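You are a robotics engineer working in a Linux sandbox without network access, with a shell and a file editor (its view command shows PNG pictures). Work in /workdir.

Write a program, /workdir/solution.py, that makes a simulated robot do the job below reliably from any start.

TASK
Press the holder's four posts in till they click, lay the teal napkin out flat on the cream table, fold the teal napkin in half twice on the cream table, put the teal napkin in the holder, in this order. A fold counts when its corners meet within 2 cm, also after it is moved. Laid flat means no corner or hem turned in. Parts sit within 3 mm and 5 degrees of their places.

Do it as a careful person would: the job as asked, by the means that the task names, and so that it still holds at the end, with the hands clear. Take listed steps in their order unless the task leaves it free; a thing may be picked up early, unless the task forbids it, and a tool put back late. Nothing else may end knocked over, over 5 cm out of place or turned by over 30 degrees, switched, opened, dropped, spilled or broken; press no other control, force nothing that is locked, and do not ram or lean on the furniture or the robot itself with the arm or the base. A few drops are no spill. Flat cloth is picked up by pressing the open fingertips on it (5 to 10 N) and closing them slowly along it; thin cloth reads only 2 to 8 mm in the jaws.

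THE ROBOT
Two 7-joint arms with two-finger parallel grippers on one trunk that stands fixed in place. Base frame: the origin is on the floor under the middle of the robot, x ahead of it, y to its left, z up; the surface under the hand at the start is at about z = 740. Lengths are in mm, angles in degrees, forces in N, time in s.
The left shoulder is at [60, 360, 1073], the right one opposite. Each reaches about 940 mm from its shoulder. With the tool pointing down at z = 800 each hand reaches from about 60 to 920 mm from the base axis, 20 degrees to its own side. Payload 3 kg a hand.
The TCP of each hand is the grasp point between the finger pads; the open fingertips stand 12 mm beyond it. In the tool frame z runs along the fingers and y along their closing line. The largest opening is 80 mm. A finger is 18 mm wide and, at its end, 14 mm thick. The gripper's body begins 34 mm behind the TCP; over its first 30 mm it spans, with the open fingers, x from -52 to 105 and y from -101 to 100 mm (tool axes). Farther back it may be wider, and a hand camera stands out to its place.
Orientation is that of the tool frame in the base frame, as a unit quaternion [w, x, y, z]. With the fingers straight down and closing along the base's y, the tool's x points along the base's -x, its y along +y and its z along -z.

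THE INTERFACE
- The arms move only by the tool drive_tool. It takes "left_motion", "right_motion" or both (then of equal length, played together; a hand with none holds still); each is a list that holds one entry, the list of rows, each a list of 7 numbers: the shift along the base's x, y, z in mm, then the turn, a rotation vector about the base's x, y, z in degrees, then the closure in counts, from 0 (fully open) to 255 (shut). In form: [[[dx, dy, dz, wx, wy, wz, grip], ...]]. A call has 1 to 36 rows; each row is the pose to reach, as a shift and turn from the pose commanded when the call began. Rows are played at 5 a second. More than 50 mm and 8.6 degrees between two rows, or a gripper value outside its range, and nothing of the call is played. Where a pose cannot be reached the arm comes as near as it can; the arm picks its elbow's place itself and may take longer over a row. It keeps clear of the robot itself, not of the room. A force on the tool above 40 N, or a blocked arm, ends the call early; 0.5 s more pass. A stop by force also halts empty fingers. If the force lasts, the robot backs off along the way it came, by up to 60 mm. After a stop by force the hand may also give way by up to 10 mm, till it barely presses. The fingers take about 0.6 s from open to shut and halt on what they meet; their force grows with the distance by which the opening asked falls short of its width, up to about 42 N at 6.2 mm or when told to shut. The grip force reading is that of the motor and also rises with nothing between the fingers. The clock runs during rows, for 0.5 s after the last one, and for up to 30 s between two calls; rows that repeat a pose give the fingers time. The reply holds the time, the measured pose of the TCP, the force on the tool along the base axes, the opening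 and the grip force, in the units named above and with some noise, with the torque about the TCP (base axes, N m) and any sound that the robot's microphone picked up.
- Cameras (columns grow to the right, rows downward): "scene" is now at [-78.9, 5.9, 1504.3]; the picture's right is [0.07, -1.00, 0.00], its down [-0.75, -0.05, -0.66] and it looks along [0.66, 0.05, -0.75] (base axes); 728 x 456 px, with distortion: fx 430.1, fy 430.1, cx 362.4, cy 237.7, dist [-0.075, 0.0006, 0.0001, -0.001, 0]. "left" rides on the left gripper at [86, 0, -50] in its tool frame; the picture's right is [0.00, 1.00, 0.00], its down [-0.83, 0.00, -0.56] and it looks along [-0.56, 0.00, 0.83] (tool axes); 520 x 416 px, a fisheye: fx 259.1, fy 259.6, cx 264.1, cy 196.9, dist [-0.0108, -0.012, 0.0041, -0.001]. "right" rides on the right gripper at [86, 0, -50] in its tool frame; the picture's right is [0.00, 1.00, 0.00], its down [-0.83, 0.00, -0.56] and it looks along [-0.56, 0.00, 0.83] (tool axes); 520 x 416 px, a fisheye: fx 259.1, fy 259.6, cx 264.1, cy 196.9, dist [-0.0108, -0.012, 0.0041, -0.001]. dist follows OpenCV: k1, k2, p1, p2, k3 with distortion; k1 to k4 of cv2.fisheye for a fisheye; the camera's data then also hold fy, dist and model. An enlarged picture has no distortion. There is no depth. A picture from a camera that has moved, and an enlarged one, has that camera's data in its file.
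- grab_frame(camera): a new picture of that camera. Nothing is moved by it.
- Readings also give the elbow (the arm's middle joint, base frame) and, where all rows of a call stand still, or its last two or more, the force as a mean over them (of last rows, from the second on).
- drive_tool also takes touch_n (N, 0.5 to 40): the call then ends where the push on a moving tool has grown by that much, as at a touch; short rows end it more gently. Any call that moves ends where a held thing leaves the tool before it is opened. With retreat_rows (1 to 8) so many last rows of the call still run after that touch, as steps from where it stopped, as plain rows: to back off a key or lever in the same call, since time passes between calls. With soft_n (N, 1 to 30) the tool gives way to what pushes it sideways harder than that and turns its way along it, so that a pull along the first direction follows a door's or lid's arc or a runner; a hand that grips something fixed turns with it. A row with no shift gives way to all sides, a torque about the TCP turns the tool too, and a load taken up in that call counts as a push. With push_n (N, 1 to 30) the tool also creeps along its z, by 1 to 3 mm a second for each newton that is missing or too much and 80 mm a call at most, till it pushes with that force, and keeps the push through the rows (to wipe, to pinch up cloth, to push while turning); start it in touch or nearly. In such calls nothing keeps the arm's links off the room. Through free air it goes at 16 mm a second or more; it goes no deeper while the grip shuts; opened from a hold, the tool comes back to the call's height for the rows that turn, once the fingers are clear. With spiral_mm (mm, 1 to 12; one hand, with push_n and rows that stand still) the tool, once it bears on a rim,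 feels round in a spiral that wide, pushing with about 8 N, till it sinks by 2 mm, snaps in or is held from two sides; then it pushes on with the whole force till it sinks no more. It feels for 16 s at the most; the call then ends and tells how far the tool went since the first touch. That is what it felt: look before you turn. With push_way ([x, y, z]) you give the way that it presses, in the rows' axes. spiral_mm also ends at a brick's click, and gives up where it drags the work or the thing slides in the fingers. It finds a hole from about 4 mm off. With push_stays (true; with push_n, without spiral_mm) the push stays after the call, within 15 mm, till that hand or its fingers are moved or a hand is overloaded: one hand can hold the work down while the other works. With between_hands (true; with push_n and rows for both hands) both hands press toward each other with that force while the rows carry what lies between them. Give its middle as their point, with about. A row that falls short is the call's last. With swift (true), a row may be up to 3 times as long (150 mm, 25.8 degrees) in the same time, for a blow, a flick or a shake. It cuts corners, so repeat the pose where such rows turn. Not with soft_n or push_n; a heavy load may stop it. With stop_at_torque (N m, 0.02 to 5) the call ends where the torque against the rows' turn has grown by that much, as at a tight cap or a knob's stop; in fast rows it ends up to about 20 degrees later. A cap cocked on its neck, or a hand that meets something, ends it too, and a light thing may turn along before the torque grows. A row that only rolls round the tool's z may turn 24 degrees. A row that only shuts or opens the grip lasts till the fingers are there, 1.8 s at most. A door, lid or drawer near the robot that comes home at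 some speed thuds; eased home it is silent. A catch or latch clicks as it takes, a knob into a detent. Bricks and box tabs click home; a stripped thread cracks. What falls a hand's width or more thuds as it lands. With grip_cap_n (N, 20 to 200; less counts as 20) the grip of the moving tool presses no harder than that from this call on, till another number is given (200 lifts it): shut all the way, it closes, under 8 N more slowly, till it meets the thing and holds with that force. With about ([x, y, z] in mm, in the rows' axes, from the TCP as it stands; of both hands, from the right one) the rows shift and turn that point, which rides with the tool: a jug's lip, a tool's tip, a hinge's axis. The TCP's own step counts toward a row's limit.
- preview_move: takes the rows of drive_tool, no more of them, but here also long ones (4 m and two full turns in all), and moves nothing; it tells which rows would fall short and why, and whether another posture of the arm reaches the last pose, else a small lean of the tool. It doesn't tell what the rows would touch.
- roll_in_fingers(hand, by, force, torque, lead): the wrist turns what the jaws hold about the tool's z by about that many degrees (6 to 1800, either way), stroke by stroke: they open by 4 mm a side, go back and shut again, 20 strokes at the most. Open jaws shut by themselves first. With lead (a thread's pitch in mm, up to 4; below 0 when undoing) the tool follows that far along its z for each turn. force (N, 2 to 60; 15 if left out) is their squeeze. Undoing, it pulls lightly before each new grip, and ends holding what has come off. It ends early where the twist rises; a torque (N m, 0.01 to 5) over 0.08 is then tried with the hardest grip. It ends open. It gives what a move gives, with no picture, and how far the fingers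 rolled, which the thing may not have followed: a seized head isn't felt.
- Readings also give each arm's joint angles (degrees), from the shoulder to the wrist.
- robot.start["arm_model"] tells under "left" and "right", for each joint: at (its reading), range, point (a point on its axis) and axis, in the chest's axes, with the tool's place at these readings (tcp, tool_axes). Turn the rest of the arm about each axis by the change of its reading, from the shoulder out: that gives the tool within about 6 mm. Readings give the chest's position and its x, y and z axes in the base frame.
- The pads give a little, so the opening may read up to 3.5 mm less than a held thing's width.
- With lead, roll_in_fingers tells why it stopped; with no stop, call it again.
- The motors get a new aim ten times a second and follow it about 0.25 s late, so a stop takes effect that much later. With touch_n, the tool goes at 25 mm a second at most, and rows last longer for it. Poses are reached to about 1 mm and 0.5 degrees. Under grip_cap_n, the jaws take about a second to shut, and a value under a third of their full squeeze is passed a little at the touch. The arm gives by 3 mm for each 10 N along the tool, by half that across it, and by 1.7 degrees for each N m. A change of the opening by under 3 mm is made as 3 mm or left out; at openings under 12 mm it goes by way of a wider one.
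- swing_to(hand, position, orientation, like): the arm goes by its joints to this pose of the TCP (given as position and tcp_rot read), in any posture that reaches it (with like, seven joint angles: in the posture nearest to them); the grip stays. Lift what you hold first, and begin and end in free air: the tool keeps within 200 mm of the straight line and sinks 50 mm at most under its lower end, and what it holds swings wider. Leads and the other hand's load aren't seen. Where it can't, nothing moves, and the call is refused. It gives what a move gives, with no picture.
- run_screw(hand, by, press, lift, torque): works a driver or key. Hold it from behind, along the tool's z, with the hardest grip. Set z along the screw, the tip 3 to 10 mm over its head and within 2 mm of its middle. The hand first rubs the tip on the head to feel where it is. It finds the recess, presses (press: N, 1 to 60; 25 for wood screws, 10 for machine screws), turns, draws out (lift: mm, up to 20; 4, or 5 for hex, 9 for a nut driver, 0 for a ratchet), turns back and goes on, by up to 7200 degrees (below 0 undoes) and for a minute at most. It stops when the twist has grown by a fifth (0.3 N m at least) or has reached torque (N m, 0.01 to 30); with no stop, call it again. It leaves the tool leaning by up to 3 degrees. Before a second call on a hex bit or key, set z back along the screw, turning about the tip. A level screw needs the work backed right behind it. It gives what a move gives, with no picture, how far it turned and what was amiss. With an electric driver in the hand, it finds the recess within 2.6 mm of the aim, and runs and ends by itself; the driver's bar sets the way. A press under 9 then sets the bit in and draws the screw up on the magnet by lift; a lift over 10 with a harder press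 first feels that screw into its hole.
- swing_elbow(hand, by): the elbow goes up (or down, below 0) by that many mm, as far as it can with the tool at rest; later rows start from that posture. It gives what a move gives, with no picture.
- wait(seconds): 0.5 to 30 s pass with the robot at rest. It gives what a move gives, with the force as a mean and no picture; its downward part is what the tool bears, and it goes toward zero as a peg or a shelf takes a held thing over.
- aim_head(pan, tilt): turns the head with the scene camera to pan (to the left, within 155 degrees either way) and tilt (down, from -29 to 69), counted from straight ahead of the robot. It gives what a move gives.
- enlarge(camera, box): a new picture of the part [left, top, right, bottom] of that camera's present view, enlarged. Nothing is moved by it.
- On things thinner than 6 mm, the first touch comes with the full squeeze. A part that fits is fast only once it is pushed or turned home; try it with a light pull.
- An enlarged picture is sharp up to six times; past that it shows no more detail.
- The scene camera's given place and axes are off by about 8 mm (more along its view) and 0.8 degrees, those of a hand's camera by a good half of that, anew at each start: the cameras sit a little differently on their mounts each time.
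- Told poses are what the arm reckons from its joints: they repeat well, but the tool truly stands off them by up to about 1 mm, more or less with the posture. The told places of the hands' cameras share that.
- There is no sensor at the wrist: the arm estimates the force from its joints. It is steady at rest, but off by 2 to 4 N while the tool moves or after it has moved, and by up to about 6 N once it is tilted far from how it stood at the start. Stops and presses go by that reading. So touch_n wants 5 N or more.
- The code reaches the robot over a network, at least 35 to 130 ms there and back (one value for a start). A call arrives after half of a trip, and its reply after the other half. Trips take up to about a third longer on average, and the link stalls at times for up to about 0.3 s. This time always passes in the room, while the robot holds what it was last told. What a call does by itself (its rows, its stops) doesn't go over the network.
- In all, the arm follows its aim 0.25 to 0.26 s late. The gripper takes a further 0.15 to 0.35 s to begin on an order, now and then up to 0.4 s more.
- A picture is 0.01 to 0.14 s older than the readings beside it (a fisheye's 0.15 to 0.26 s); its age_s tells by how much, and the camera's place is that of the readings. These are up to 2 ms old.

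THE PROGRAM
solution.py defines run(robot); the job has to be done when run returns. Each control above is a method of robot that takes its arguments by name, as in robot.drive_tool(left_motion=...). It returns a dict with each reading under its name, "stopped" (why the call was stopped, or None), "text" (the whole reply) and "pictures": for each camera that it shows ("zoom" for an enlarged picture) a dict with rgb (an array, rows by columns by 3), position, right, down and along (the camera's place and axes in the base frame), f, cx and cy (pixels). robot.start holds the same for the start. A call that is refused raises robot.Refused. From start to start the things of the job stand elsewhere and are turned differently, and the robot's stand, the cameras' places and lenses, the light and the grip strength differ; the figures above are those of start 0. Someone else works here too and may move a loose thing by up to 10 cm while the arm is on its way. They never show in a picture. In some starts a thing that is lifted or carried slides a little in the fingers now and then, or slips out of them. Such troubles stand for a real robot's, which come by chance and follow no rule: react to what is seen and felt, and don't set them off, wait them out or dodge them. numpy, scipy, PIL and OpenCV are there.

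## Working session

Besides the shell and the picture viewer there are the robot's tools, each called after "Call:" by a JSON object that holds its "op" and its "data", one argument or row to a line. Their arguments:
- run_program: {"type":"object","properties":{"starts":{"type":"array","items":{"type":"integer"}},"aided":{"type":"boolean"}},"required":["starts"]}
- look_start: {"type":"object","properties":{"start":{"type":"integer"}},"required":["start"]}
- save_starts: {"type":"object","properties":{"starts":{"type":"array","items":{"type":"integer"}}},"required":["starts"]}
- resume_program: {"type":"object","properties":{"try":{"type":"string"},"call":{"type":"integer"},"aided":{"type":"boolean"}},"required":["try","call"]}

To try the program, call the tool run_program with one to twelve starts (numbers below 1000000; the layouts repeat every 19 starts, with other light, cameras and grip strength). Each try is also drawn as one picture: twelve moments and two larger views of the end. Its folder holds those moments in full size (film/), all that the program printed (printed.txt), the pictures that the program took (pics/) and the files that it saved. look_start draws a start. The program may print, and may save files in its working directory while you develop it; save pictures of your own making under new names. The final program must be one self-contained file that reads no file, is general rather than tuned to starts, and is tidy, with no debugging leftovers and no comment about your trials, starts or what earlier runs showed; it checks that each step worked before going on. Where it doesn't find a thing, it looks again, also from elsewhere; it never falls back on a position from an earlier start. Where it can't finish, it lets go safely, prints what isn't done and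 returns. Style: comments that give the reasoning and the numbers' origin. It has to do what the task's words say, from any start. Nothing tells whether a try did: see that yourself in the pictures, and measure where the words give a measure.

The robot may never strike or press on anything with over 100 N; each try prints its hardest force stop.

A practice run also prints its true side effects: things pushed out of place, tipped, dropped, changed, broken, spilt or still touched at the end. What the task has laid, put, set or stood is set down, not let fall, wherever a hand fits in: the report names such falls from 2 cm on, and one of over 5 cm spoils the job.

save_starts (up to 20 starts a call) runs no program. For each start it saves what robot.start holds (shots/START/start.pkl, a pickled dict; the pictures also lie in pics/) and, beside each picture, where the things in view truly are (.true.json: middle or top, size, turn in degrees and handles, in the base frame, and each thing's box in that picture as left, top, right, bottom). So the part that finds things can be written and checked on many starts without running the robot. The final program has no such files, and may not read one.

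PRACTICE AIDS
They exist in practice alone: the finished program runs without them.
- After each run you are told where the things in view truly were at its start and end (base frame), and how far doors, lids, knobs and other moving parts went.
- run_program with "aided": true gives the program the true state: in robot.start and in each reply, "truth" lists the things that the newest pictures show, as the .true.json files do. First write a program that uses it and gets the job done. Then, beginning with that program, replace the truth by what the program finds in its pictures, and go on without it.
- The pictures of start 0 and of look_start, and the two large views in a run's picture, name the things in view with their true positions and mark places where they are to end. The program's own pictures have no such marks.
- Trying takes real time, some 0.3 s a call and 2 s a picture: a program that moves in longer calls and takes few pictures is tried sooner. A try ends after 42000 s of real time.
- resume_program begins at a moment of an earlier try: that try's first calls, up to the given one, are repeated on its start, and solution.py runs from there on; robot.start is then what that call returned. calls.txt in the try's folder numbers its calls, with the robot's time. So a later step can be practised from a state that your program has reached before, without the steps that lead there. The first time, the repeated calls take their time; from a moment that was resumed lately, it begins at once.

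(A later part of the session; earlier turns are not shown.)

```bash
cd /workdir; /tmp/fl.sh 050_start7 71,200 | grep -v "c[02] " | cut -c1-100; grep -n " 103[0-9]\.\| 102[89]\." runs/050_start7/calls.txt | cut -c1-90 | head -8
```

```text
 stop: row 7 left hand: the held thing left the tool <524.6 366.8 753.8 yaw 40> <533.6 73. 754.1 yaw
s0 521. 157. 83. 363 361 fill 0.922 cell 0 area 121 C 2 | 0.93 top 766 hems 312 300 323 374 t 1499
 l 716 312 722 314 17.5 c3 out 10 z 5
 l 722 314 725 314 17.5 c3 out 6 z 6
s0b 521. 156. 83. 364 360 fill 0.921 cell 0 area 121 C 2 | 0.93 top 766 hems 312 300 324 375 t 1544
 blunt tucks 1
 move hem -1 712 289 674 -19}
 flipped
s0 540. 193. -90. 365 324 fill 0.948 cell 0.2 area 112 C 2 | 0.85 top 760 hems 265 356 288 342 t 158
 r 691 20 690 21 32 c1 out -1 z 11
 r 690 21 693 20 29 c1 out 6 z 10
s0b 540. 193. -90. 365 325 fill 0.947 cell 0.2 area 112 C 2 | 0.85 top 760 hems 270 360 288 342 t 16
 blunt 693 20 tucks 1
 move tips 1 679 352 660 53}
s0 650. 168. 6. 368 363 fill 0.938 cell 0.7 area 125 C 3 | 0.95 top 760 hems 338 349 348 366 t 1679
 l 465 328 453 325 24 c3 out 11 z 7
 l 453 325 451 327 24 c3 out 7 z 1
s0b 650. 168. 6. 368 363 fill 0.939 cell 0.69 area 125 C 3 | 0.95 top 760 hems 338 349 351 366 t 170
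 blunt tucks 1
 move hem 1 463 302 488 -1}
 flipped
s0 661. 203. 88. 367 333 fill 0.921 cell 0.25 area 112 C 2 | 0.83 top 768 hems 281 368 275 346 t 174
 r 497 36 497 32 18 c1 out 6 z 1
 r 497 32 496 32 18 c1 out 3 z 1
s0b 661. 203. 88. 366 333 fill 0.922 cell 0.25 area 113 C 2 | 0.83 top 768 hems 282 368 276 346 t 17
 blunt tucks 0
 move hem -1 513 365 502 61}
s0 575. 184. -1. 365 363 fill 0.97 cell 0.84 area 128 C 4 | 0.98 top 753 hems 355 343 364 373 t 1824
 r 399 22 399 16 38.5 c1 out -7 z 1
 r 399 16 398 9 38.5 c1 out -6 z 1
 l 751 355 757 362 18 c3 out 13 z 3
 l 757 362 762 364 17.5 c3 out 8 z 3
s0b 575. 184. -1. 365 364 fill 0.975 cell 0.9 area 129 C 4 | 0.99 top 747 hems 354 356 367 375 t 189
 blunt 398 9 tucks 0
 move hem 1 746 334 749 27}
s0 614. 193. -2. 375 363 fill 0.948 cell 0.72 area 129 C 4 | 0.98 top 753 hems 354 357 371 361 t 193
 r 429 25 429 21 37 c1 out -9 z 1
 r 429 21 429 20 37.5 c1 out -12 z 1
 l 797 354 805 358 18.5 c3 out 11 z 5
 l 805 358 804 358 17 c3 out 3 z 5
s0b 614. 192. -2. 375 364 fill 0.948 cell 0.72 area 129 C 3 | 0.99 top 753 hems 353 359 371 365 t 19
 blunt 429 20 tucks 1
 move hem -1 793 330 779 31}
 flipped
s0 537. 196. 89. 361 327 fill 0.94 cell 0.15 area 111 C 2 | 0.86 top 757 hems 278 367 289 336 t 2036
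 r 692 15 690 15 33 c1 out -3 z 12
 r 690 15 692 12 26 c1 out 5 z 10
s0b 537. 196. 89. 361 326 fill 0.941 cell 0.15 area 111 C 2 | 0.86 top 757 hems 282 372 289 336 t 20
 blunt tucks 0
 move hem 1 689 347 689 38}
s0 615. 188. -0. 375 364 fill 0.946 cell 0.78 area 129 C 4 | 0.98 top 753 hems 364 357 369 374 t 211
 r 791 13 787 11 23.5 c1 out -0 z 9
 r 787 11 787 5 26 c1 out 5 z 10
 l 439 367 431 370 21.5 c3 out 12 z 1
 l 431 370 430 373 20.5 c3 out 6 z 1
s0b 613. 186. -1. 373 365 fill 0.951 cell 0.78 area 129 C 4 | 0.99 top 750 hems 363 363 370 375 t 21
FLAT
628:628 1028.0 s drive_tool
629:629 1029.9 s swing_to
630:630 1031.9 s swing_to
631:631 1032.0 s grab_frame
632:632 1032.1 s enlarge
633:633 1036.8 s drive_tool
634:634 1036.9 s grab_frame
635:635 1037.7 s drive_tool
```

```bash
cd /workdir; python - <<'E'
exec(open('/tmp/ed.py').read())
between(F,"    def stroke(self",None,'''    def stroke(self, place, out):
        """(hand, poses) of a brush outward over a corner, begun with the camera over that corner; or None."""
        strokes = []
        for hand, tilt, turn in itertools.product(HANDS, (0, 12, -15, -28), range(-180, 181, 30)):
            way = [tilted(at(place + step * out, TABLE_Z + dip(tilt) + gap), bearing(hand, place) + turn, tilt)
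                   for step, gap in BRUSH]
            if all(self.room.clear(hand, pose, 0.0) for pose in (way[0], way[-1])) and reaches(hand, way[0].at_height(TRAVEL_Z + 55)):
                cost = abs(tilt) + 15 * heading(way[0].yaw) @ out + 0.05 * abs(turn) - 10 * SIDE[hand] * out[1]
                strokes.append((cost, hand, way))
        return min(strokes, key=lambda stroke: stroke[0])[1:] if strokes else None

    def brush(self, hand, way):
        """Makes that stroke with shut fingers, and rests on the corner, since a crease gives slowly."""
        self.descend({hand: way[0]}, 0.0)
        self.rig.follow({hand: way[1:]}, speed=25, rest=8, touch_n=12)
        self.shift(25 * UP, [hand], speed=80)
''')
sub(F,'''BRUSH_GAP = 4.5             # fingertips so high pass over flat cloth and catch what stands up from it
''','''# A brush, as (way out from a corner's tip, fingertips over the table): low to draw out a ruck,
# then higher to turn a standing flap of 16 mm over by its tip, and down on that flap.
BRUSH = ((-52, 4.5), (-26, 4.5), (-12, 9), (6, 9), (6, 1.5))
''')
sub(G,"hand, first, last = stroke","hand, way = stroke")
sub(G,"room.travel(hand, first.at_height(TRAVEL_Z), rest=1)","room.travel(hand, way[0].at_height(TRAVEL_Z), rest=1)")
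sub(G,'''            ends = [pose.moved(at(found[0] - place, 0)) for pose in (first, last)]
            place = found[0]
            if not brushed and all(room.clear(hand, pose, 0.0) for pose in ends):
                room.travel(hand, ends[0].at_height(TRAVEL_Z))
                self.hands.brush(hand, *ends)
''','''            way, place = [pose.moved(at(found[0] - place, 0)) for pose in way], found[0]
            if not brushed and all(room.clear(hand, pose, 0.0) for pose in way):
                room.travel(hand, way[0].at_height(TRAVEL_Z))
                self.hands.brush(hand, way)
''')
E
cat > src/z19.py <<'E'
def run(robot):
    room=Room(robot); restore(room); rig=room.rig; n=Napkin(room); room.lane=186
    o=n.see('s0'); tip,out=max(o.corners(),key=lambda c:c[1]@[1,-1])
    p,_=n.open_corner(tip.place,out); n.open_corner(p,out)
E
python src/build.py z19.py state=043_start7
```

```text
2275 lines
```

Call:
{"op": "resume_program", "data": {
  "try": "050_start7",
  "call": 630,
  "aided": true
}}

```text
start 7: the program ran to its end; ended at 1067 s after 20 calls; force stops 0; side effects: none; picture: runs/051_start7/film.png
truly, at the start (base frame, mm): napkin holder middle [490.0, -12.0, 749.0], turned 87.0 degrees; beech post middle [468.0, 519.0, 778.0], turned -102.0 degrees; beech post middle [517.0, 509.0, 778.0], turned -102.0 degrees; beech post middle [566.0, 498.0, 778.0], turned -102.0 degrees; beech post middle [614.0, 488.0, 778.0], turned -102.0 degrees; teal napkin middle [484.0, 291.0, 764.0], its own corners [[411.0, 277.0, 741.0], [541.0, 198.0, 746.0], [450.0, 296.0, 812.0], [418.0, 423.0, 741.0]], 18% lying open; cream table top [570.0, 120.0, 740.0], turned -90.0 degrees; holder top [490.0, -12.0, 758.0], turned 87.0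 degrees; drilled block middle [541.0, 504.0, 749.0], turned -102.0 degrees
truly, at the end (base frame, mm): napkin holder middle [485.0, -235.0, 749.0], turned 88.0 degrees; beech post middle [363.0, -230.0, 779.0], turned -92.0 degrees; beech post middle [490.0, -113.0, 779.0], turned -68.0 degrees; beech post middle [480.0, -357.0, 779.0], turned -127.0 degrees; beech post middle [607.0, -240.0, 779.0], turned -89.0 degrees; teal napkin middle [515.0, 196.0, 742.0], its own corners [[412.0, 22.0, 744.0], [689.0, 20.0, 754.0], [686.0, 392.0, 741.0], [404.0, 344.0, 741.0]], 85% lying open; cream table top [570.0, 120.0, 740.0], turned -90.0 degrees; holder top [485.0, -235.0, 758.0], turned 88.0 degrees
truly, parts that move: drink can ring pull turns from 0 (shut) to 100 (open) degrees: -0 at the start, -0 to -0 on the way, -0 at the end
```

```bash
cd /workdir; /tmp/fl.sh 051_start7
```

```text
s0 533. 202. -90. 363 325 fill 0.938 cell 0.07 area 111 C 2 | 0.84 top 762 hems 266 361 286 322 t 1032
 r 695 32 686 27 42 c1 out -10 z 13
 r 686 27 689 24 31 c1 out 7 z 14
 r 689 24 688 24 31 c1 out 3 z 14
 r 688 24 688 24 32 c1 out 3 z 14
```

```bash
cd /workdir && wc -l src/*.py && cat src/a_core.py
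```

```text
   379 src/a_core.py
   290 src/b_vision.py
    63 src/base0.py
    20 src/build.py
   305 src/c_room.py
   438 src/d_posts.py
    34 src/dev.py
   166 src/e_shape.py
   245 src/f_cloth.py
   374 src/g_napkin.py
    19 src/h_main.py
    13 src/layouts.py
    28 src/sheet.py
    26 src/x1.py
    31 src/x2.py
     8 src/x3.py
    24 src/x4.py
     0 src/z0.py
    15 src/z1.py
    24 src/z10.py
    17 src/z11.py
     8 src/z12.py
     5 src/z13.py
     3 src/z14.py
    36 src/z15.py
    29 src/z16.py
    10 src/z17.py
     3 src/z18.py
     4 src/z19.py
    93 src/z2.py
    74 src/z3.py
    47 src/z4.py
    63 src/z5.py
    53 src/z6.py
    45 src/z6h.py
    55 src/z7.py
     3 src/z8.py
    19 src/z9.py
    34 src/zdev.py
  3103 total
import itertools
import math

import cv2
import numpy as np
from scipy import ndimage, optimize
from scipy.spatial.transform import Rotation
import time, pickle, json  # DEV
np.set_printoptions(precision=1, suppress=True, linewidth=200)  # DEV
def log(*a): open("log.txt", "a").write(" ".join(str(x) for x in a) + "\n")  # DEV

# Lengths are in mm, angles in degrees, forces in N; places are in the base frame.

# ---- The robot, from its description ----
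HANDS = ("left", "right")
OTHER = {"left": "right", "right": "left"}
SIDE = {"left": 1.0, "right": -1.0}
SHOULDER = {"left": np.array([60.0, 360.0, 1073.0]), "right": np.array([60.0, -360.0, 1073.0])}
DOWN = np.diag([-1.0, 1.0, -1.0])   # fingers down, hand camera toward the robot
UP = np.array([0.0, 0.0, 1.0])
FULL_OPEN = 80.0
TIP = 12.0                          # the fingertips stand this far beyond the TCP
FINGER = (18.0, 14.0)               # a fingertip's width and thickness
WRIST_BACK, WRIST_OFF = 207.0, 88.0  # the wrist's middle from the TCP (arm model)
UPPER_ARM, FOREARM = 327.0, 393.0   # (arm model)
ELBOW_MAX_Y = 388.0                 # the elbow bulges by 95 mm, and the wall on the left may stand at 515
ARM_MAX, ARM_MIN = 690.0, 245.0     # shoulder to wrist: 719 stretched, 225 folded, less a margin
ROLL_RANGE = {"left": (-195.0, 105.0), "right": (-105.0, 195.0)}  # last joint, less 14 degrees
MAX_ROWS = 36

TABLE_Z = 740.0


class Trouble(Exception):
    """A step has failed in a way that trying again does not mend."""


# ---- Geometry ----

def unit(v):
    v = np.asarray(v, float)
    return v / max(np.linalg.norm(v), 1e-9)


def heading(deg):
    """The level unit vector at that angle from the base's x."""
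    return np.array([math.cos(math.radians(deg)), math.sin(math.radians(deg))])


def angle_of(v):
    return math.degrees(math.atan2(v[1], v[0]))


def wrap(deg, period=360.0):
    return (deg + period / 2) % period - period / 2


def left_of(v):
    return np.array([-v[1], v[0]])


def at(xy, z):
    return np.array([xy[0], xy[1], z], float)


def dist(a, b):
    return float(np.linalg.norm(np.asarray(a, float) - np.asarray(b, float)))


def placed(points, pose):
    """Points of a thing's own plane in the base frame; its pose is (x, y, angle)."""
    u = heading(pose[2])
    return np.asarray(pose[:2]) + np.asarray(points, float) @ np.array([u, left_of(u)])


def rectangle(length, width):
    return np.array([[-1, -1], [1, -1], [1, 1], [-1, 1]]) * [length / 2, width / 2]


class Pose:
    """A tool pose: the TCP, a yaw about the vertical and a lean.

    At yaw 0 the hand camera looks along +x and the jaws close along y. The
    lean is a level vector: the fingers point that way by its length in degrees.
    Blending these numbers never winds the wrist the long way round.
    """

    def __init__(self, p, yaw=0.0, lean=(0.0, 0.0)):
        self.p, self.yaw, self.lean = np.array(p, float), float(yaw), np.array(lean, float)

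    @property
    def rot(self):
        swing, turn = (cv2.Rodrigues(np.radians(v))[0] for v in ([self.lean[1], -self.lean[0], 0], [0, 0, self.yaw]))
        return swing @ turn @ DOWN

    def moved(self, shift):
        return Pose(self.p + shift, self.yaw, self.lean)

    @property
    def tilt(self):
        return float(self.lean @ heading(self.yaw))

    def at_height(self, z):
        return Pose(at(self.p, z), self.yaw, self.lean)

    def blend(self, other, t):
        return Pose(self.p + t * (other.p - self.p), self.yaw + t * (other.yaw - self.yaw),
                    self.lean + t * (other.lean - self.lean))
    def __repr__(self): return f"<{self.p} yaw {self.yaw:.0f} lean {self.lean}>"  # DEV


def tilted(p, yaw, tilt):
    """A pose tilted about the jaws' closing line, so both fingertips stay level; above 0 the camera dips."""
    return Pose(p, yaw, tilt * heading(yaw))


def dip(tilt):
    """How far under the TCP a tilted finger's lowest edge lies."""
    return TIP * math.cos(math.radians(tilt)) + FINGER[0] / 2 * math.sin(math.radians(abs(tilt)))


def bearing(hand, p):
    """The direction from that hand's shoulder to a place."""
    return angle_of(np.asarray(p)[:2] - SHOULDER[hand][:2])


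def wrist_of(hand, pose):
    z = pose.rot[:, 2]
    flange = pose.p - WRIST_BACK * z
    # The wrist's middle lies beside the tool's axis, toward the forearm, which comes from above.
    back = SHOULDER[hand] + 150.0 * UP - flange
    return flange + WRIST_OFF * unit(back - (back @ z) * z)


def elbow_of(hand, wrist):
    """The elbow stands in the arm's upright plane; a hand drawn in sends it back and outward."""
    arm = wrist - SHOULDER[hand]
    length = np.linalg.norm(arm)
    rise = math.asin(arm[2] / length) + math.acos((UPPER_ARM ** 2 + length ** 2 - FOREARM ** 2) / (2 * UPPER_ARM * length))
    return SHOULDER[hand] + UPPER_ARM * at(math.cos(rise) * unit(arm[:2]), math.sin(rise))


def reaches(hand, pose, spare=0.0):
    """Whether the arm gets there with its last joint in range and its elbow off the wall."""
    wrist, (low, high) = wrist_of(hand, pose), ROLL_RANGE[hand]
    return (ARM_MIN + spare <= dist(wrist, SHOULDER[hand]) <= ARM_MAX - spare
            and low <= pose.yaw - bearing(hand, pose.p) <= high
            and (hand == "right" or elbow_of(hand, wrist)[1] < max(ELBOW_MAX_Y, wrist[1])))


def wrist_bend(hand, pose):
    """The angle between forearm and fingers at a pose within reach."""
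    wrist = wrist_of(hand, pose)
    return math.degrees(math.acos(unit(wrist - elbow_of(hand, wrist)) @ pose.rot[:, 2]))


# ---- Cameras ----

class View:
    """A picture with its camera's place, corrected by a mount error (turn, shift in its axes)."""

    def __init__(self, picture, error=np.zeros(6)):
        self.picture, self.rgb = picture, picture["rgb"]
        told = np.array([picture["right"], picture["down"], picture["along"]], float).T
        told = Rotation.from_matrix(told).as_matrix()
        self.axes = told @ Rotation.from_rotvec(error[:3], degrees=True).as_matrix()
        self.eye = np.asarray(picture["position"], float) + told @ error[3:]
        self.focal = np.array([picture["f"], picture.get("fy", picture["f"])])
        self.middle = np.array([picture["cx"], picture["cy"]])
        self.size = np.array(self.rgb.shape[1::-1])

    def project(self, points):
        """The pixels of points (any shape ending in 3)."""
        c = (np.asarray(points, float) - self.eye) @ self.axes
        k, model = self.picture.get("dist"), self.picture.get("model")
        if model == "fisheye":
            r = np.maximum(np.hypot(c[..., 0], c[..., 1]), 1e-9)
            t = np.arctan2(r, c[..., 2])
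            bent = t * (1 + k[0] * t ** 2 + k[1] * t ** 4 + k[2] * t ** 6 + k[3] * t ** 8)
            xy = c[..., :2] * (np.where(t < 1.5, bent, 9.0) / r)[..., None]
        else:
            xy = c[..., :2] / np.maximum(c[..., 2:], 1.0)
            if model == "radial":
                x, y = np.clip(xy[..., 0], -1.5, 1.5), np.clip(xy[..., 1], -1.5, 1.5)
                r2 = x * x + y * y
                gain = 1 + k[0] * r2 + k[1] * r2 ** 2 + k[4] * r2 ** 3
                xy = np.stack([x * gain + 2 * k[2] * x * y + k[3] * (r2 + 2 * x * x),
                               y * gain + k[2] * (r2 + 2 * y * y) + 2 * k[3] * x * y], -1)
        return xy * self.focal + self.middle

    def rays(self, pixels):
        """Unit directions in the base frame through pixels (n by 2)."""
        xy = (np.asarray(pixels, float).reshape(-1, 1, 2) - self.middle) / self.focal
        k, model = self.picture.get("dist"), self.picture.get("model")
        if model == "fisheye":
            xy = cv2.fisheye.undistortPoints(xy, np.eye(3), np.asarray(k, float))
        elif model == "radial":
            xy = cv2.undistortPoints(xy, np.eye(3), np.asarray(k, float))
        d = np.c_[xy.reshape(-1, 2), np.ones(len(xy))] @ self.axes.T
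        return d / np.linalg.norm(d, axis=1, keepdims=True)

    def on_level(self, pixels, z):
        """Where the rays through pixels meet the level plane at height z (n by 2)."""
        d = self.rays(pixels)
        return (self.eye + d * ((z - self.eye[2]) / np.minimum(d[:, 2], -1e-3))[:, None])[:, :2]

    def sample(self, points, image=None):
        """The picture's values at points (rows by columns by 3); 0 outside the picture."""
        uv = self.project(points).astype(np.float32)
        return cv2.remap(self.rgb if image is None else image, uv[..., 0], uv[..., 1], cv2.INTER_LINEAR)


class Chart:
    """A level map seen from above, with x up and y to the left, `step` mm to a cell."""

    def __init__(self, centre, half, step):
        self.step = step
        self.origin = np.asarray(centre[:2], float) + half
        self.shape = tuple(np.round(np.ones(2) * 2 * half / step).astype(int) + 1)

    def places(self, cells):
        return self.origin - np.asarray(cells, float)[..., ::-1] * self.step

    def cells(self, places):
        """(column, row) of places."""
        return ((self.origin - np.asarray(places, float)[..., :2]) / self.step)[..., ::-1]

    def grid(self, z):
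        rows, cols = np.indices(self.shape)
        return np.dstack([self.places(np.dstack([cols, rows])), np.full(self.shape, float(z))])

    def mask(self, polygon):
        out = np.zeros(self.shape, np.uint8)
        cv2.fillPoly(out, [np.round(self.cells(polygon) * 16).astype(np.int32)], 1, shift=4)
        return out > 0


# ---- The robot's calls ----

class Rig:
    """Keeps the latest readings and turns poses into rows."""

    def __init__(self, robot):
        self.robot = robot
        self.now = dict(robot.start)
        self.opening = {h: self.width(h) if self.width(h) > 16 else 0.0 for h in HANDS}
        self.mount = {c: np.zeros(6) for c in ("scene",) + HANDS}
        self.clicks = 0

    def note(self, reply):
        self.now.update(reply)
        self.clicks += "snap" in str(reply.get("heard"))
        if reply.get("heard"): log("      heard", reply["heard"], self.now["time_s"])  # DEV
        if self.now["left_elbow"][1] > 410: log("      ELBOW", self.now["left_elbow"], self.pose("left"), self.now["left_joint angles"])  # DEV
        return reply

    def width(self, hand):
        return self.now[hand + "_width"]

    def force(self, hand):
        return np.array(self.now[hand + "_wrist_force"], float)

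    def rot(self, hand):
        w, x, y, z = self.now[hand + "_tcp_rot"]
        return Rotation.from_quat([x, y, z, w]).as_matrix()

    def pose(self, hand):
        rot, p = self.rot(hand), self.now[hand + "_position"]
        z = rot[:, 2]
        lean = unit(z[:2]) * math.degrees(math.acos(np.clip(-z[2], -1, 1)))
        yaw = angle_of((Pose(p, 0.0, lean).rot @ DOWN).T @ -rot[:, 0])
        middle = bearing(hand, p) + np.mean(ROLL_RANGE[hand])
        return Pose(p, middle + wrap(yaw - middle), lean)

    @staticmethod
    def row(p0, rot0, p, rot, opening):
        turn = Rotation.from_matrix(rot @ rot0.T).as_rotvec(degrees=True)
        return [*map(float, p - p0), *map(float, turn), int(np.clip(round(255 * (1 - opening / FULL_OPEN)), 0, 255))]

    def can_follow(self, way):
        """Whether the robot's own preview finds a list of {hand: pose} within reach and clear of itself."""
        motions = {hand + "_motion": [[self.row(self.pose(hand).p, self.rot(hand), poses[hand].p, poses[hand].rot, 0)
                                       for poses in way]] for hand in way[0]}
        try:
            text = self.robot.preview_move(**motions)["text"]
        except self.robot.Refused as e:
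            log("      preview refused", e)  # DEV
            return False
        if "fall short" in text: log("      preview", text.replace("\n", " | ")[:200])  # DEV
        return "fall short" not in text

    def play(self, rows, **options):
        """Plays {hand: [(pose or None for 'stay', opening), ...]}; a stop ends it."""
        count = len(next(iter(rows.values())))
        base = {h: (self.pose(h).p, self.rot(h)) for h in rows}
        for first in range(0, count, MAX_ROWS):
            motions = {}
            for hand, steps in rows.items():
                p0, rot0 = base[hand]
                out = []
                for pose, opening in steps[first:first + MAX_ROWS]:
                    p, rot = (p0, rot0) if pose is None else (pose.p, pose.rot)
                    out.append(self.row(p0, rot0, p, rot, opening))
                base[hand], self.opening[hand] = (p, rot), opening
                motions[hand + "_motion"] = [out]
            reply = self.note(self.robot.drive_tool(**motions, **options))
            if reply["stopped"]:
                log("      stop:", reply["stopped"][:110], {h: self.pose(h) for h in rows})  # DEV
                break
        return reply

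    def follow(self, ways, speed=200.0, opening=None, rest=0, **options):
        """Takes the hands through {hand: [poses]} together, starting and ending gently."""
        ways = {h: [self.pose(h)] + list(w) for h, w in ways.items()}
        legs = len(next(iter(ways.values()))) - 1
        # Each leg's length in rows: five rows a second, at most 45 mm and 7.5 degrees a row.
        spans = [max(max(dist(w[i].p, w[i + 1].p) / min(speed / 5, 45.0),
                         math.hypot(w[i + 1].yaw - w[i].yaw, dist(w[i].lean, w[i + 1].lean)) / 7.0, 1e-3)
                     for w in ways.values()) for i in range(legs)]
        marks = np.r_[0.0, np.cumsum(spans)]
        count = math.ceil(marks[-1]) + (1 if marks[-1] > 1.5 else 0)
        steps = np.ones(count)
        steps[[0, -1]] = 0.5
        times = np.interp(np.cumsum(steps) / steps.sum() * marks[-1], marks, np.arange(legs + 1))
        rows = {}
        for hand, way in ways.items():
            gap = self.opening[hand] if opening is None else opening
            poses = [way[min(int(t), legs - 1)].blend(way[min(int(t), legs - 1) + 1], t - min(int(t), legs - 1))
                     for t in times]
            rows[hand] = [(pose, gap) for pose in poses + poses[-1:] * rest]
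        return self.play(rows, **options)

    def go(self, goals, **options):
        return self.follow({h: [pose] for h, pose in goals.items()}, **options)

    def set_jaws(self, hands, opening, rows=1, rest=2, **options):
        """Takes the jaws to that opening in so many rows, with the hands at rest."""
        return self.play({h: [(None, w) for w in np.linspace(self.opening[h], opening, rows + 1)[1:]]
                          + [(None, opening)] * rest for h in hands}, **options)

    def swing(self, hand, pose, joints):
        """Goes to a pose by the joints, to the posture nearest to those angles; by rows if that is refused."""
        x, y, z, w = map(float, Rotation.from_matrix(pose.rot).as_quat())
        try:
            self.note(self.robot.swing_to(hand=hand, position=pose.p.tolist(), orientation=[w, x, y, z],
                                          like=[float(angle) for angle in joints]))
        except self.robot.Refused:
            log("      swing refused")  # DEV
            self.go({hand: pose})

    def raise_elbow(self, hand):
        """Brings an elbow that has dodged outward back over its arm, with the tool at rest."""
        try:
            self.note(self.robot.swing_elbow(hand=hand, by=80.0))
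        except self.robot.Refused:
            log("      elbow refused")  # DEV
            pass

    def wait(self, seconds):
        return self.note(self.robot.wait(seconds=seconds))

    def look(self, camera):
        picture = self.note(self.robot.grab_frame(camera=camera))["pictures"][camera]
        return View(picture, self.mount[camera])

    def enlarge(self, view, points):
        """The part of the head's present view that holds these points, enlarged."""
        pixels = view.project(points)
        box = np.r_[np.maximum(pixels.min(0), 0), np.minimum(pixels.max(0), view.size - 1)]
        reply = self.note(self.robot.enlarge(camera="scene", box=[int(v) for v in box]))
        return View(reply["pictures"]["zoom"], self.mount["scene"])
# DEV<


def devtruth(rig, name):
    t = rig.now.get("truth") or []
    t = t["things"] if isinstance(t, dict) else t
    return [(x.get("centre"), x.get("tilt"), x.get("yaw")) if "own_corners" not in x else (np.array(x["own_corners"]).astype(int).tolist(), x["lies_open"], x["top_z"]) for x in t if x["name"] == name]
# DEV>
```

```bash
cd /workdir && cat src/g_napkin.py
```

```text
# ---- Steps 2 to 4: the napkin ----

WIDEST_HOLD = 340.0     # two corners of a hem are held about 310 apart
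FOLD_HANG = 170.0       # how deep a half hangs under the fingertips, less what is in the jaws
TEAL_AREA = (NAPKIN - LINE) ** 2
POINTED = 28.5          # between the bluntness of an open corner and that of one turned in
NEAREST_X = 310.0       # the hands fold up no closer to the trunk


class Napkin:
    """Lays the napkin flat, folds it twice and puts it in the holder."""

    def __init__(self, room):
        self.room, self.rig, self.hands = room, room.rig, Hands(room)
        self.near = room.table[0] - TABLE_SIZE[0] / 2
        self.laid = None    # where the hands last let go, and the way they were going
        self.rim = 0.0      # how much of the pale line shows along the last crease
        self.chance = np.random.default_rng(0)

    def clear_lane(self):
        """Slides the holder to the table's right edge; the work is done between it and the block."""
        room = self.room
        room.slide_holder(np.array([np.clip(room.holder[0], self.near + 150, 660),
                                    room.table[1] - TABLE_SIZE[1] / 2 + 142, 90 * round(room.holder[2] / 90)]), 15.0, 8.0)
        room.refind_block()
        right = placed(rectangle(HOLDER_SIDE, HOLDER_SIDE), room.holder)[:, 1].max()
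        left = placed(rectangle(*BLOCK_SIZE), room.block)[:, 1].min()
        room.lane = min(right + 280, max((right + left) / 2, left - 225))
        log("lane", round(self.room.lane), "near", round(self.near), "between", round(right), round(left)); dump_state(room)  # DEV

    def see(self, tag="", level=TABLE_Z + 2):
        """The napkin's outline from the head, which turns if it has to search."""
        room = self.room
        room.park()
        for aim in HEAD_AIMS:
            view, cream = room.look_from(aim), room.cream["scene"]
            rough = Outline(view, cream, room.table, level)
            if rough.found:
                low, high = rough.points.min(0) - 60, rough.points.max(0) + 60
                view = self.rig.enlarge(view, [(x, y, level) for x in (low[0], high[0]) for y in (low[1], high[1])])
                outline = Outline(view, cream, room.table, level)
                if outline.found:
                    keep(room, tag, view); log("SEE", tag, outline.box.round(), round(outline.length), round(outline.width), "fill", round(outline.fill, 3), "cell", round(outline.least_cell, 2), "area", round(outline.area / 1000), "C", sum(t.true for t in outline.tips), told(self.rig), "t", round(self.rig.now["time_s"]))  # DEV
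                    return outline
        raise Trouble("the napkin is not to be seen")

    def sight(self, outline, pinches, poses):
        """Hovers and returns each hand's (view, shift of the cloth from the outline); None if that fails."""
        if not self.hands.hover(pinches, poses):
            log("  hover failed", self.hands.poses())  # DEV
            return None
        sights = {}
        for hand, pinch in pinches.items():
            view = self.room.look(hand)
            shift, agreement = outline.shift_to(view, self.room.cream[hand], pinch.place)
            keep(self.room, "hover", view, hand); log("  shift", hand, shift, round(agreement, 2))  # DEV
            if agreement < 0.5:     # it has been moved; cloth that is in its place scores 0.8 and more
                return None
            sights[hand] = view, shift
        # Closer than 150 mm the arms dodge each other, and the left one meets the wall: so the hands keep their gap.
        hold = Hold(poses)
        if 0 < hold.gap < 175:
            line = left_of(heading(hold.angle))
            mean = np.mean([shift @ line for _, shift in sights.values()])
            sights = {hand: (view, shift + (mean - shift @ line) * line) for hand, (view, shift) in sights.items()}
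        return sights

    def lay_way(self, hold, end, angle, length, hang, way=1):
        """The way that lifts a cloth of that length, which hangs `hang` deep, and lays it down behind the hands.

        They stop at `end`. Where the reach allows, the hem first touches on a slope of 1 in 3, so it trails and
        cannot tuck under; from then on the hands go ahead faster than they sink, which draws the cloth straight.
        """
        ahead = way * heading(angle)
        for lead in (125, 90, 60, 35, 10):
            start = end - (length + lead) * ahead
            if start[0] > NEAREST_X and hold.poses(start, TOUCH_Z + hang + 35, angle):
                break
        marks = ((length + lead, hang + 5), (length - 25, hang - 50), (55, 32), (22, 9), (0, 8))
        return (hold.lift_way(start, TOUCH_Z + hang + 35, angle),
                [hold.poses(end - back * ahead, TOUCH_Z + z, angle) for back, z in marks])

    # -- laying it flat --

    def open_corner(self, place, out):
        """Brushes out the corner near that place; returns where it is, and whether it then ends in a point."""
        room, found = self.room, None
        for brushed in (False, True):
            stroke = self.hands.stroke(place, out)
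            if stroke is None:
                break
            hand, way = stroke
            room.park([OTHER[hand]])
            room.travel(hand, way[0].at_height(TRAVEL_Z), rest=1)
            view = room.look(hand)
            found = find_corner(view, room.cream[hand], place, out)
            keep(room, "corner", view, hand); log("  corner", hand, place.astype(int), found and (found[0].astype(int), found[1]), corner_truth(self.rig, view, place))  # DEV
            if found is None:
                break
            way, place = [pose.moved(at(found[0] - place, 0)) for pose in way], found[0]
            if not brushed and all(room.clear(hand, pose, 0.0) for pose in way):
                room.travel(hand, way[0].at_height(TRAVEL_Z))
                self.hands.brush(hand, way)
        return place, found is not None and found[1] < POINTED

    def trailed(self, place):
        """How far behind the hands a place lay when they last let go."""
        return 0.0 if self.laid is None else (self.laid[0] - place) @ self.laid[1]

    def lay_flat(self):
        """Takes the napkin up and lays it down till it lies flat, and returns its outline."""
        tucks, by_hem = 0, False
        for _ in range(20):
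            outline = self.see("s0")
            if outline.area > 0.72 * TEAL_AREA and outline.fill > 0.83:
                # Corners that were held by their tips may have turned under; a brush would set that crease.
                every = by_hem or outline.least_cell > 0.78 and outline.area > 0.96 * TEAL_AREA
                corners = [self.open_corner(tip.place, out) for tip, out in sorted(outline.corners(), key=lambda c: c[1][1])
                           if tip.opening < 135 and (every or self.trailed(tip.place) > 190)]
                blunt = [place for place, pointed in corners if not pointed]
                outline = self.see("s0b")
                # A hem turned in leaves its cells under 0.7; ridges left by the fingers take them to 0.72 at worst.
                if (len(corners) == 4 and not blunt and outline.least_cell > 0.7 and outline.fill > 0.935
                        and outline.area > 0.955 * TEAL_AREA):
                    return outline
                for tip in outline.tips:
                    tip.blunt = any(dist(tip.place, place) < 45 for place in blunt)
                tucks += outline.area > 0.85 * TEAL_AREA and any(self.trailed(place) > 190 for place in blunt)
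                log(" blunt", [b.astype(int) for b in blunt], "tucks", tucks)  # DEV
            for _, pinches, angle, way in self.moves(outline):
                by_hem = any(next(iter(pinches.values())).sweep)
                # A corner that stays turned in after hanging free is creased under; face down, it can be brushed open.
                flip = tucks >= (1 if by_hem else 3)
                if self.spread(outline, pinches, angle, -way if flip else way):
                    log(" flipped" * flip)  # DEV
                    tucks, by_hem = (0, False) if flip else (tucks, by_hem)
                    break
            else:
                raise Trouble("no part of the napkin can be reached")
        raise Trouble("the napkin would not lie flat")

    def tip_worth(self, tip):
        """How likely a tip is one of the napkin's corners; they hang lowest, so they trail when it is laid down."""
        if tip.blunt:
            return 0.0
        return ((3.0 if tip.true else np.interp(tip.opening, (60, 100, 140), (1.6, 1.0, 0.2)))
                + np.interp(self.trailed(tip.place), (70, 220), (0, 2)))

    def pair_worth(self, outline, a, b):
        """How likely two tips are the ends of one hem; from those the napkin hangs flat."""
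        span, line = dist(a.place, b.place), unit(b.place - a.place)
        worth = self.tip_worth(a) + self.tip_worth(b) + np.interp(span, (150, 340, 390, 430), (0, 1.5, 1.5, -3))
        # Between opposite corners the outline is much longer than a hem.
        worth += np.interp(abs(wrap(a.along - b.along, outline.girth)), (400, 480), (0, -5))
        # A true corner's hems run off at 135 degrees to its way out.
        return worth + sum(np.interp(tip.out @ way, (-0.96, -0.86, -0.5, -0.2), (-2, 1.5, 1.5, 0))
                           for tip, way in ((a, line), (b, -line)) if tip.true)

    def tip_pinch(self, tip):
        """A blunt tip may be a corner that is turned in; the pinch keeps behind that, or it would set the crease."""
        depth = 48 if tip.blunt else 28 if tip.true else np.interp(tip.opening, (100, 115), (28, 48))
        return Pinch(tip.place - depth * tip.out, angle_of(tip.out) + 90, slack=60)

    def hem_pinches(self, left, right, inward):
        """Each hand rakes its corner along the hem, so that nothing is left beyond the fingers to turn over."""
        along = unit(left.place - right.place)
        return {hand: Pinch(tip.place - SIDE[hand] * (PINCH_JAWS / 2 + 3) * along + 4 * inward,
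                            angle_of(inward), sweep=-SIDE[hand] * along * PINCH_JAWS / 2)
                for hand, tip in (("left", left), ("right", right))}

    def moves(self, outline):
        """(worth, pinches, angle, way) of the ways to take the napkin up and lay it down more open.

        An edge is drawn the way it faces, so the cloth doesn't turn over in the fingers.
        """
        moves = []
        for left, right in itertools.permutations(outline.tips, 2):
            span, angle = dist(left.place, right.place), wrap(angle_of(left.place - right.place) - 90)
            pinches = {"left": self.tip_pinch(left), "right": self.tip_pinch(right)}
            # The arms need more room when one hand is behind the other, and most with the right one ahead.
            if dist(*(pinch.place for pinch in pinches.values())) < np.interp(angle, (-60, -30, 35, 60), (260, 165, 165, 210)):
                continue
            if -60 < angle < 100:
                worth = self.pair_worth(outline, left, right) - abs(angle) / 50
                way = 1 if ((left.place + right.place) / 2 - outline.middle) @ heading(angle) > 0 else -1
                moves.append((worth, pinches, 0, way))
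                if (300 < span < 385 and outline.area > 0.63 * TEAL_AREA
                        and all(tip.opening < 122 and not tip.blunt for tip in (left, right))):
                    moves.append((worth + 3, self.hem_pinches(left, right, -way * heading(angle)), 0, way))
        for tip, hand, angle in itertools.product(outline.tips, HANDS, (-35, -15)):
            moves.append((self.tip_worth(tip) - 1.5 - angle / 70, {hand: self.tip_pinch(tip)}, angle, 1))
        # Some chance keeps a move that achieved nothing from coming again and again.
        return sorted(moves, key=lambda move: -move[0] - 0.6 * self.chance.random())

    def spread(self, outline, pinches, angle, way):
        """Takes the napkin up by those pinches, draws it taut and lays it down; False if no way is found."""
        hands = self.hands
        size = (350.0, 320.0) if len(pinches) == 2 else (450.0, 420.0)
        end = np.array([max(780, self.near + 400) if way > 0 else max(400, self.near + 20), self.room.lane])
        end[1] += 200 * heading(angle)[1]

        def route(hold):
            lift = self.lay_way(hold, end, angle, *size, way)[0]
            hold.gap = hold.gap and max(hold.gap, 290.0 if any(pinches["left"].sweep) else WIDEST_HOLD)
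            return lift + self.lay_way(hold, end, angle, *size, way)[1]

        poses = hands.plan(pinches, route)
        if poses is None:
            return False
        log(" move", "hem" if any(next(iter(pinches.values())).sweep) else "tips", way, {h: p.place.astype(int) for h, p in pinches.items()})  # DEV
        sights = self.sight(outline, pinches, poses)
        if sights is None:
            return True
        poses = {hand: pose.moved(at(sights[hand][1], 0)) for hand, pose in poses.items()}
        hands.pinch(poses)
        for hand, pose in poses.items():
            deeper = pose.moved(at(12 * unit(outline.middle - pose.p[:2]), 0))
            if not hands.holds(hand) and self.room.clear(hand, deeper, 56.0):
                hands.pinch({hand: deeper}, 56.0)
        if all(map(hands.holds, poses)):
            if hands.carry(route(Hold(hands.poses()))[:5], 200):
                hands.draw_taut(WIDEST_HOLD, 8.0)
            log("  hang", round(Hold(hands.poses()).gap), [self.rig.width(h) for h in poses], told(self.rig))  # DEV
            hands.carry(self.lay_way(Hold(hands.poses()), end, angle, *size, way)[1], 150)
            self.laid = end, way * heading(angle)
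        hands.let_go()
        return True

    # -- folding --

    def fold(self, outline, across, insets, jaws, middle, angle):
        """Halves the napkin: both hands pinch the crease and lift it, so the halves hang together, and lay it down.

        `across` is about the direction square to the crease. The folded cloth comes to lie round `middle`,
        with the crease toward `angle`. False if nothing was moved.
        """
        hands = self.hands
        ahead = outline.side(across)[0]
        along, reach = outline.side(across + 90)

        def route(hold):
            return sum(self.lay_way(hold, middle + 73 * heading(angle), angle, NAPKIN / 2 - 5, FOLD_HANG), [])

        for inset in insets:
            pinches = {hand: Pinch(outline.box[:2] + SIDE[hand] * (reach - inset[hand]) * along, angle_of(along), jaws, push=9)
                       for hand in HANDS}
            poses = hands.plan(pinches, route)
            if poses and (inset is insets[-1] or not any(pose.tilt for pose in poses.values())):
                break
        sights = poses and self.sight(outline, pinches, poses)
        if not sights:
            log("  no fold", poses)  # DEV
            return False
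        # The napkin's middle runs along one edge of its middle line: the edge toward the bordered hem.
        offset = LINE / 2 * outline.bordered_way(ahead)
        for hand, (view, shift) in sights.items():
            place = pinches[hand].place + shift
            line = find_line(view, self.room.cream[hand], place - SIDE[hand] * 10 * along, ahead)
            place = place + offset + (0 if line is None else (line - place) @ ahead * ahead)
            poses[hand] = poses[hand].moved(at(place - pinches[hand].place, 0))
        self.rim = 6.0 if offset @ heading(Hold(poses).angle) > 0 else 0.0
        log("  centring", centring(self.rig, poses, ahead, offset))  # DEV
        hands.pinch(poses)
        self.lay_folded(route, jaws, angle, 110)
        return True

    def lay_folded(self, route, jaws, angle, speed):
        """Lifts the pinched crease and lays the cloth down along a route."""
        hands = self.hands
        if all(map(hands.holds, HANDS)):
            way = route(Hold(hands.poses()))
            hands.carry(way[:5], 120, rest=4)
            for h in HANDS: keep(self.room, "hang", self.rig.look(h), h)  # DEV
            log("  hang", [self.rig.width(h) for h in HANDS], told(self.rig))  # DEV
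            hands.carry(way[5:], speed)
        # The trailing fingers stand still as the jaws open, so the crease falls forward.
        hands.let_go(dict.fromkeys(HANDS, jaws / 2 * heading(angle)))

    def fold_first(self, outline):
        """Lays the strip aslant: the hands can't stand behind each other as close as the second fold needs."""
        insets = [{"left": 18, "right": right} for right in (18, 32, 46, 60)]
        return self.fold(outline, 0, insets, 60.0, np.array([max(575, self.near + 215), self.room.lane - 20]), -50)

    def fold_second(self, outline):
        """Wider jaws, for the lower layer's ridge rises less than the upper one's."""
        inset = dict.fromkeys(HANDS, outline.width / 2 - 78)
        return self.fold(outline, outline.box[2], [inset], 72.0, np.array([575.0, 165.0]), 0)

    def is_strip(self, outline):
        return 345 < outline.length < 385 and 170 < outline.width < 200 and outline.fill > 0.91

    def is_square(self, outline):
        return outline.length < 202 and outline.width > 165 and outline.fill > 0.925

    # -- into the holder --

    def fetch_holder(self):
        """Slides the holder to where both hands reach it, to the right of the folded napkin."""
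        room = self.room
        room.slide_holder(np.array([np.clip(room.holder[0], self.near + 150, 590), -140.0, 90 * round(room.holder[2] / 90)]))

    def take_crease(self, outline, facing, spacing, route, angle, speed):
        """Takes the folded napkin up by its crease, which stands up aslant, and lays it down along a route."""
        hands = self.hands
        out, reach = outline.side(facing)
        for jaws, depth, sweep, push in ((34.0, 9, 5, 0), (44.0, 7, 22, PINCH_PUSH)):
            log("  crease", jaws, depth, sweep, push, "rim", self.rim)  # DEV
            inward = (depth - self.rim) * -out
            pinches = {hand: Pinch(outline.box[:2] + reach * out + inward + SIDE[hand] * spacing * left_of(out),
                                   angle_of(out) + 90, jaws, -sweep * out, push=push) for hand in HANDS}
            poses = hands.plan(pinches, route)
            sights = poses and self.sight(outline, pinches, poses)
            if not sights:
                log("  no crease", poses)  # DEV
                return False
            for hand, (view, shift) in sights.items():
                guess = pinches[hand].place - inward + shift
                edge = find_edge(view, self.room.cream[hand], guess, out)
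                log("  edge", guess, edge)  # DEV
                poses[hand] = poses[hand].moved(at((guess if edge is None else edge) + inward - pinches[hand].place, 0))
            held = hands.pinch(poses)
            for h in HANDS: keep(self.room, "crease", self.rig.look(h), h)  # DEV
            self.lay_folded(route, jaws, angle, speed)
            if held:
                break
        return True

    def lay_again(self, outline, middle, angle, spacing):
        def route(hold):
            return sum(self.lay_way(hold, middle + 80 * heading(angle), angle, NAPKIN / 2 - 5, FOLD_HANG + 5), [])

        return self.take_crease(outline, angle, spacing, route, angle, 110)

    def load(self, outline):
        """Lays the napkin down between the posts; its hems come down just behind the nearest one."""
        holder = self.room.holder
        angle = wrap(holder[2], 90)
        hang = FOLD_HANG
        marks = ((-95, hang + 70), (-102, hang + 5), (-55, hang - 15), (0, 112), (60, 38), (85, 14))

        def route(hold):
            lay = [hold.poses(holder[:2] + s * heading(angle), HOLDER_Z + TIP + z, angle) for s, z in marks]
            lift = hold.lift_way(holder[:2] + marks[0][0] * heading(angle), HOLDER_Z + TIP + marks[0][1], angle)
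            return [hold.poses(hold.middle, HOLDER_Z + TIP + marks[0][1], hold.angle)] + [
                poses and {h: pose.at_height(HOLDER_Z + TIP + marks[0][1]) for h, pose in poses.items()} for poses in lift[1:]] + lay[1:]

        return self.take_crease(outline, 0, 76, route, angle, 70)

    def is_loaded(self, outline):
        own = (outline.points - self.room.holder[:2]) @ np.array([heading(self.room.holder[2]), heading(self.room.holder[2] + 90)]).T
        return np.abs(own).max() < 125 and outline.length < 205 and outline.width > 145 and outline.fill > 0.88

    def run(self):
        """Each step is checked by a look; where one has failed, the napkin is laid flat again."""
        steps = ((self.is_flat, self.fold_first), (self.is_strip, self.fold_second), (self.is_square, self.load))
        self.clear_lane()
        done = 0
        for _ in range(40):
            outline = self.see(f"s{done}", HOLDER_Z + 6 if done == 3 else TABLE_Z + 2)
            if done == 3 and self.is_loaded(outline):
                return
            if done < 3 and steps[done][0](outline):
                if done == 2:
                    self.fetch_holder()
                    outline = self.see("fetched")
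                if any(steps[done][1](outline if k == 0 else self.see("again")) for k in range(2)):
                    done += 1
                    continue
                outline = self.see("stuck")
            if done:
                self.clear_lane()
                outline, done = self.see("redo"), 0
            self.open_further(outline)
        raise Trouble("the napkin is not folded and in the holder")
```

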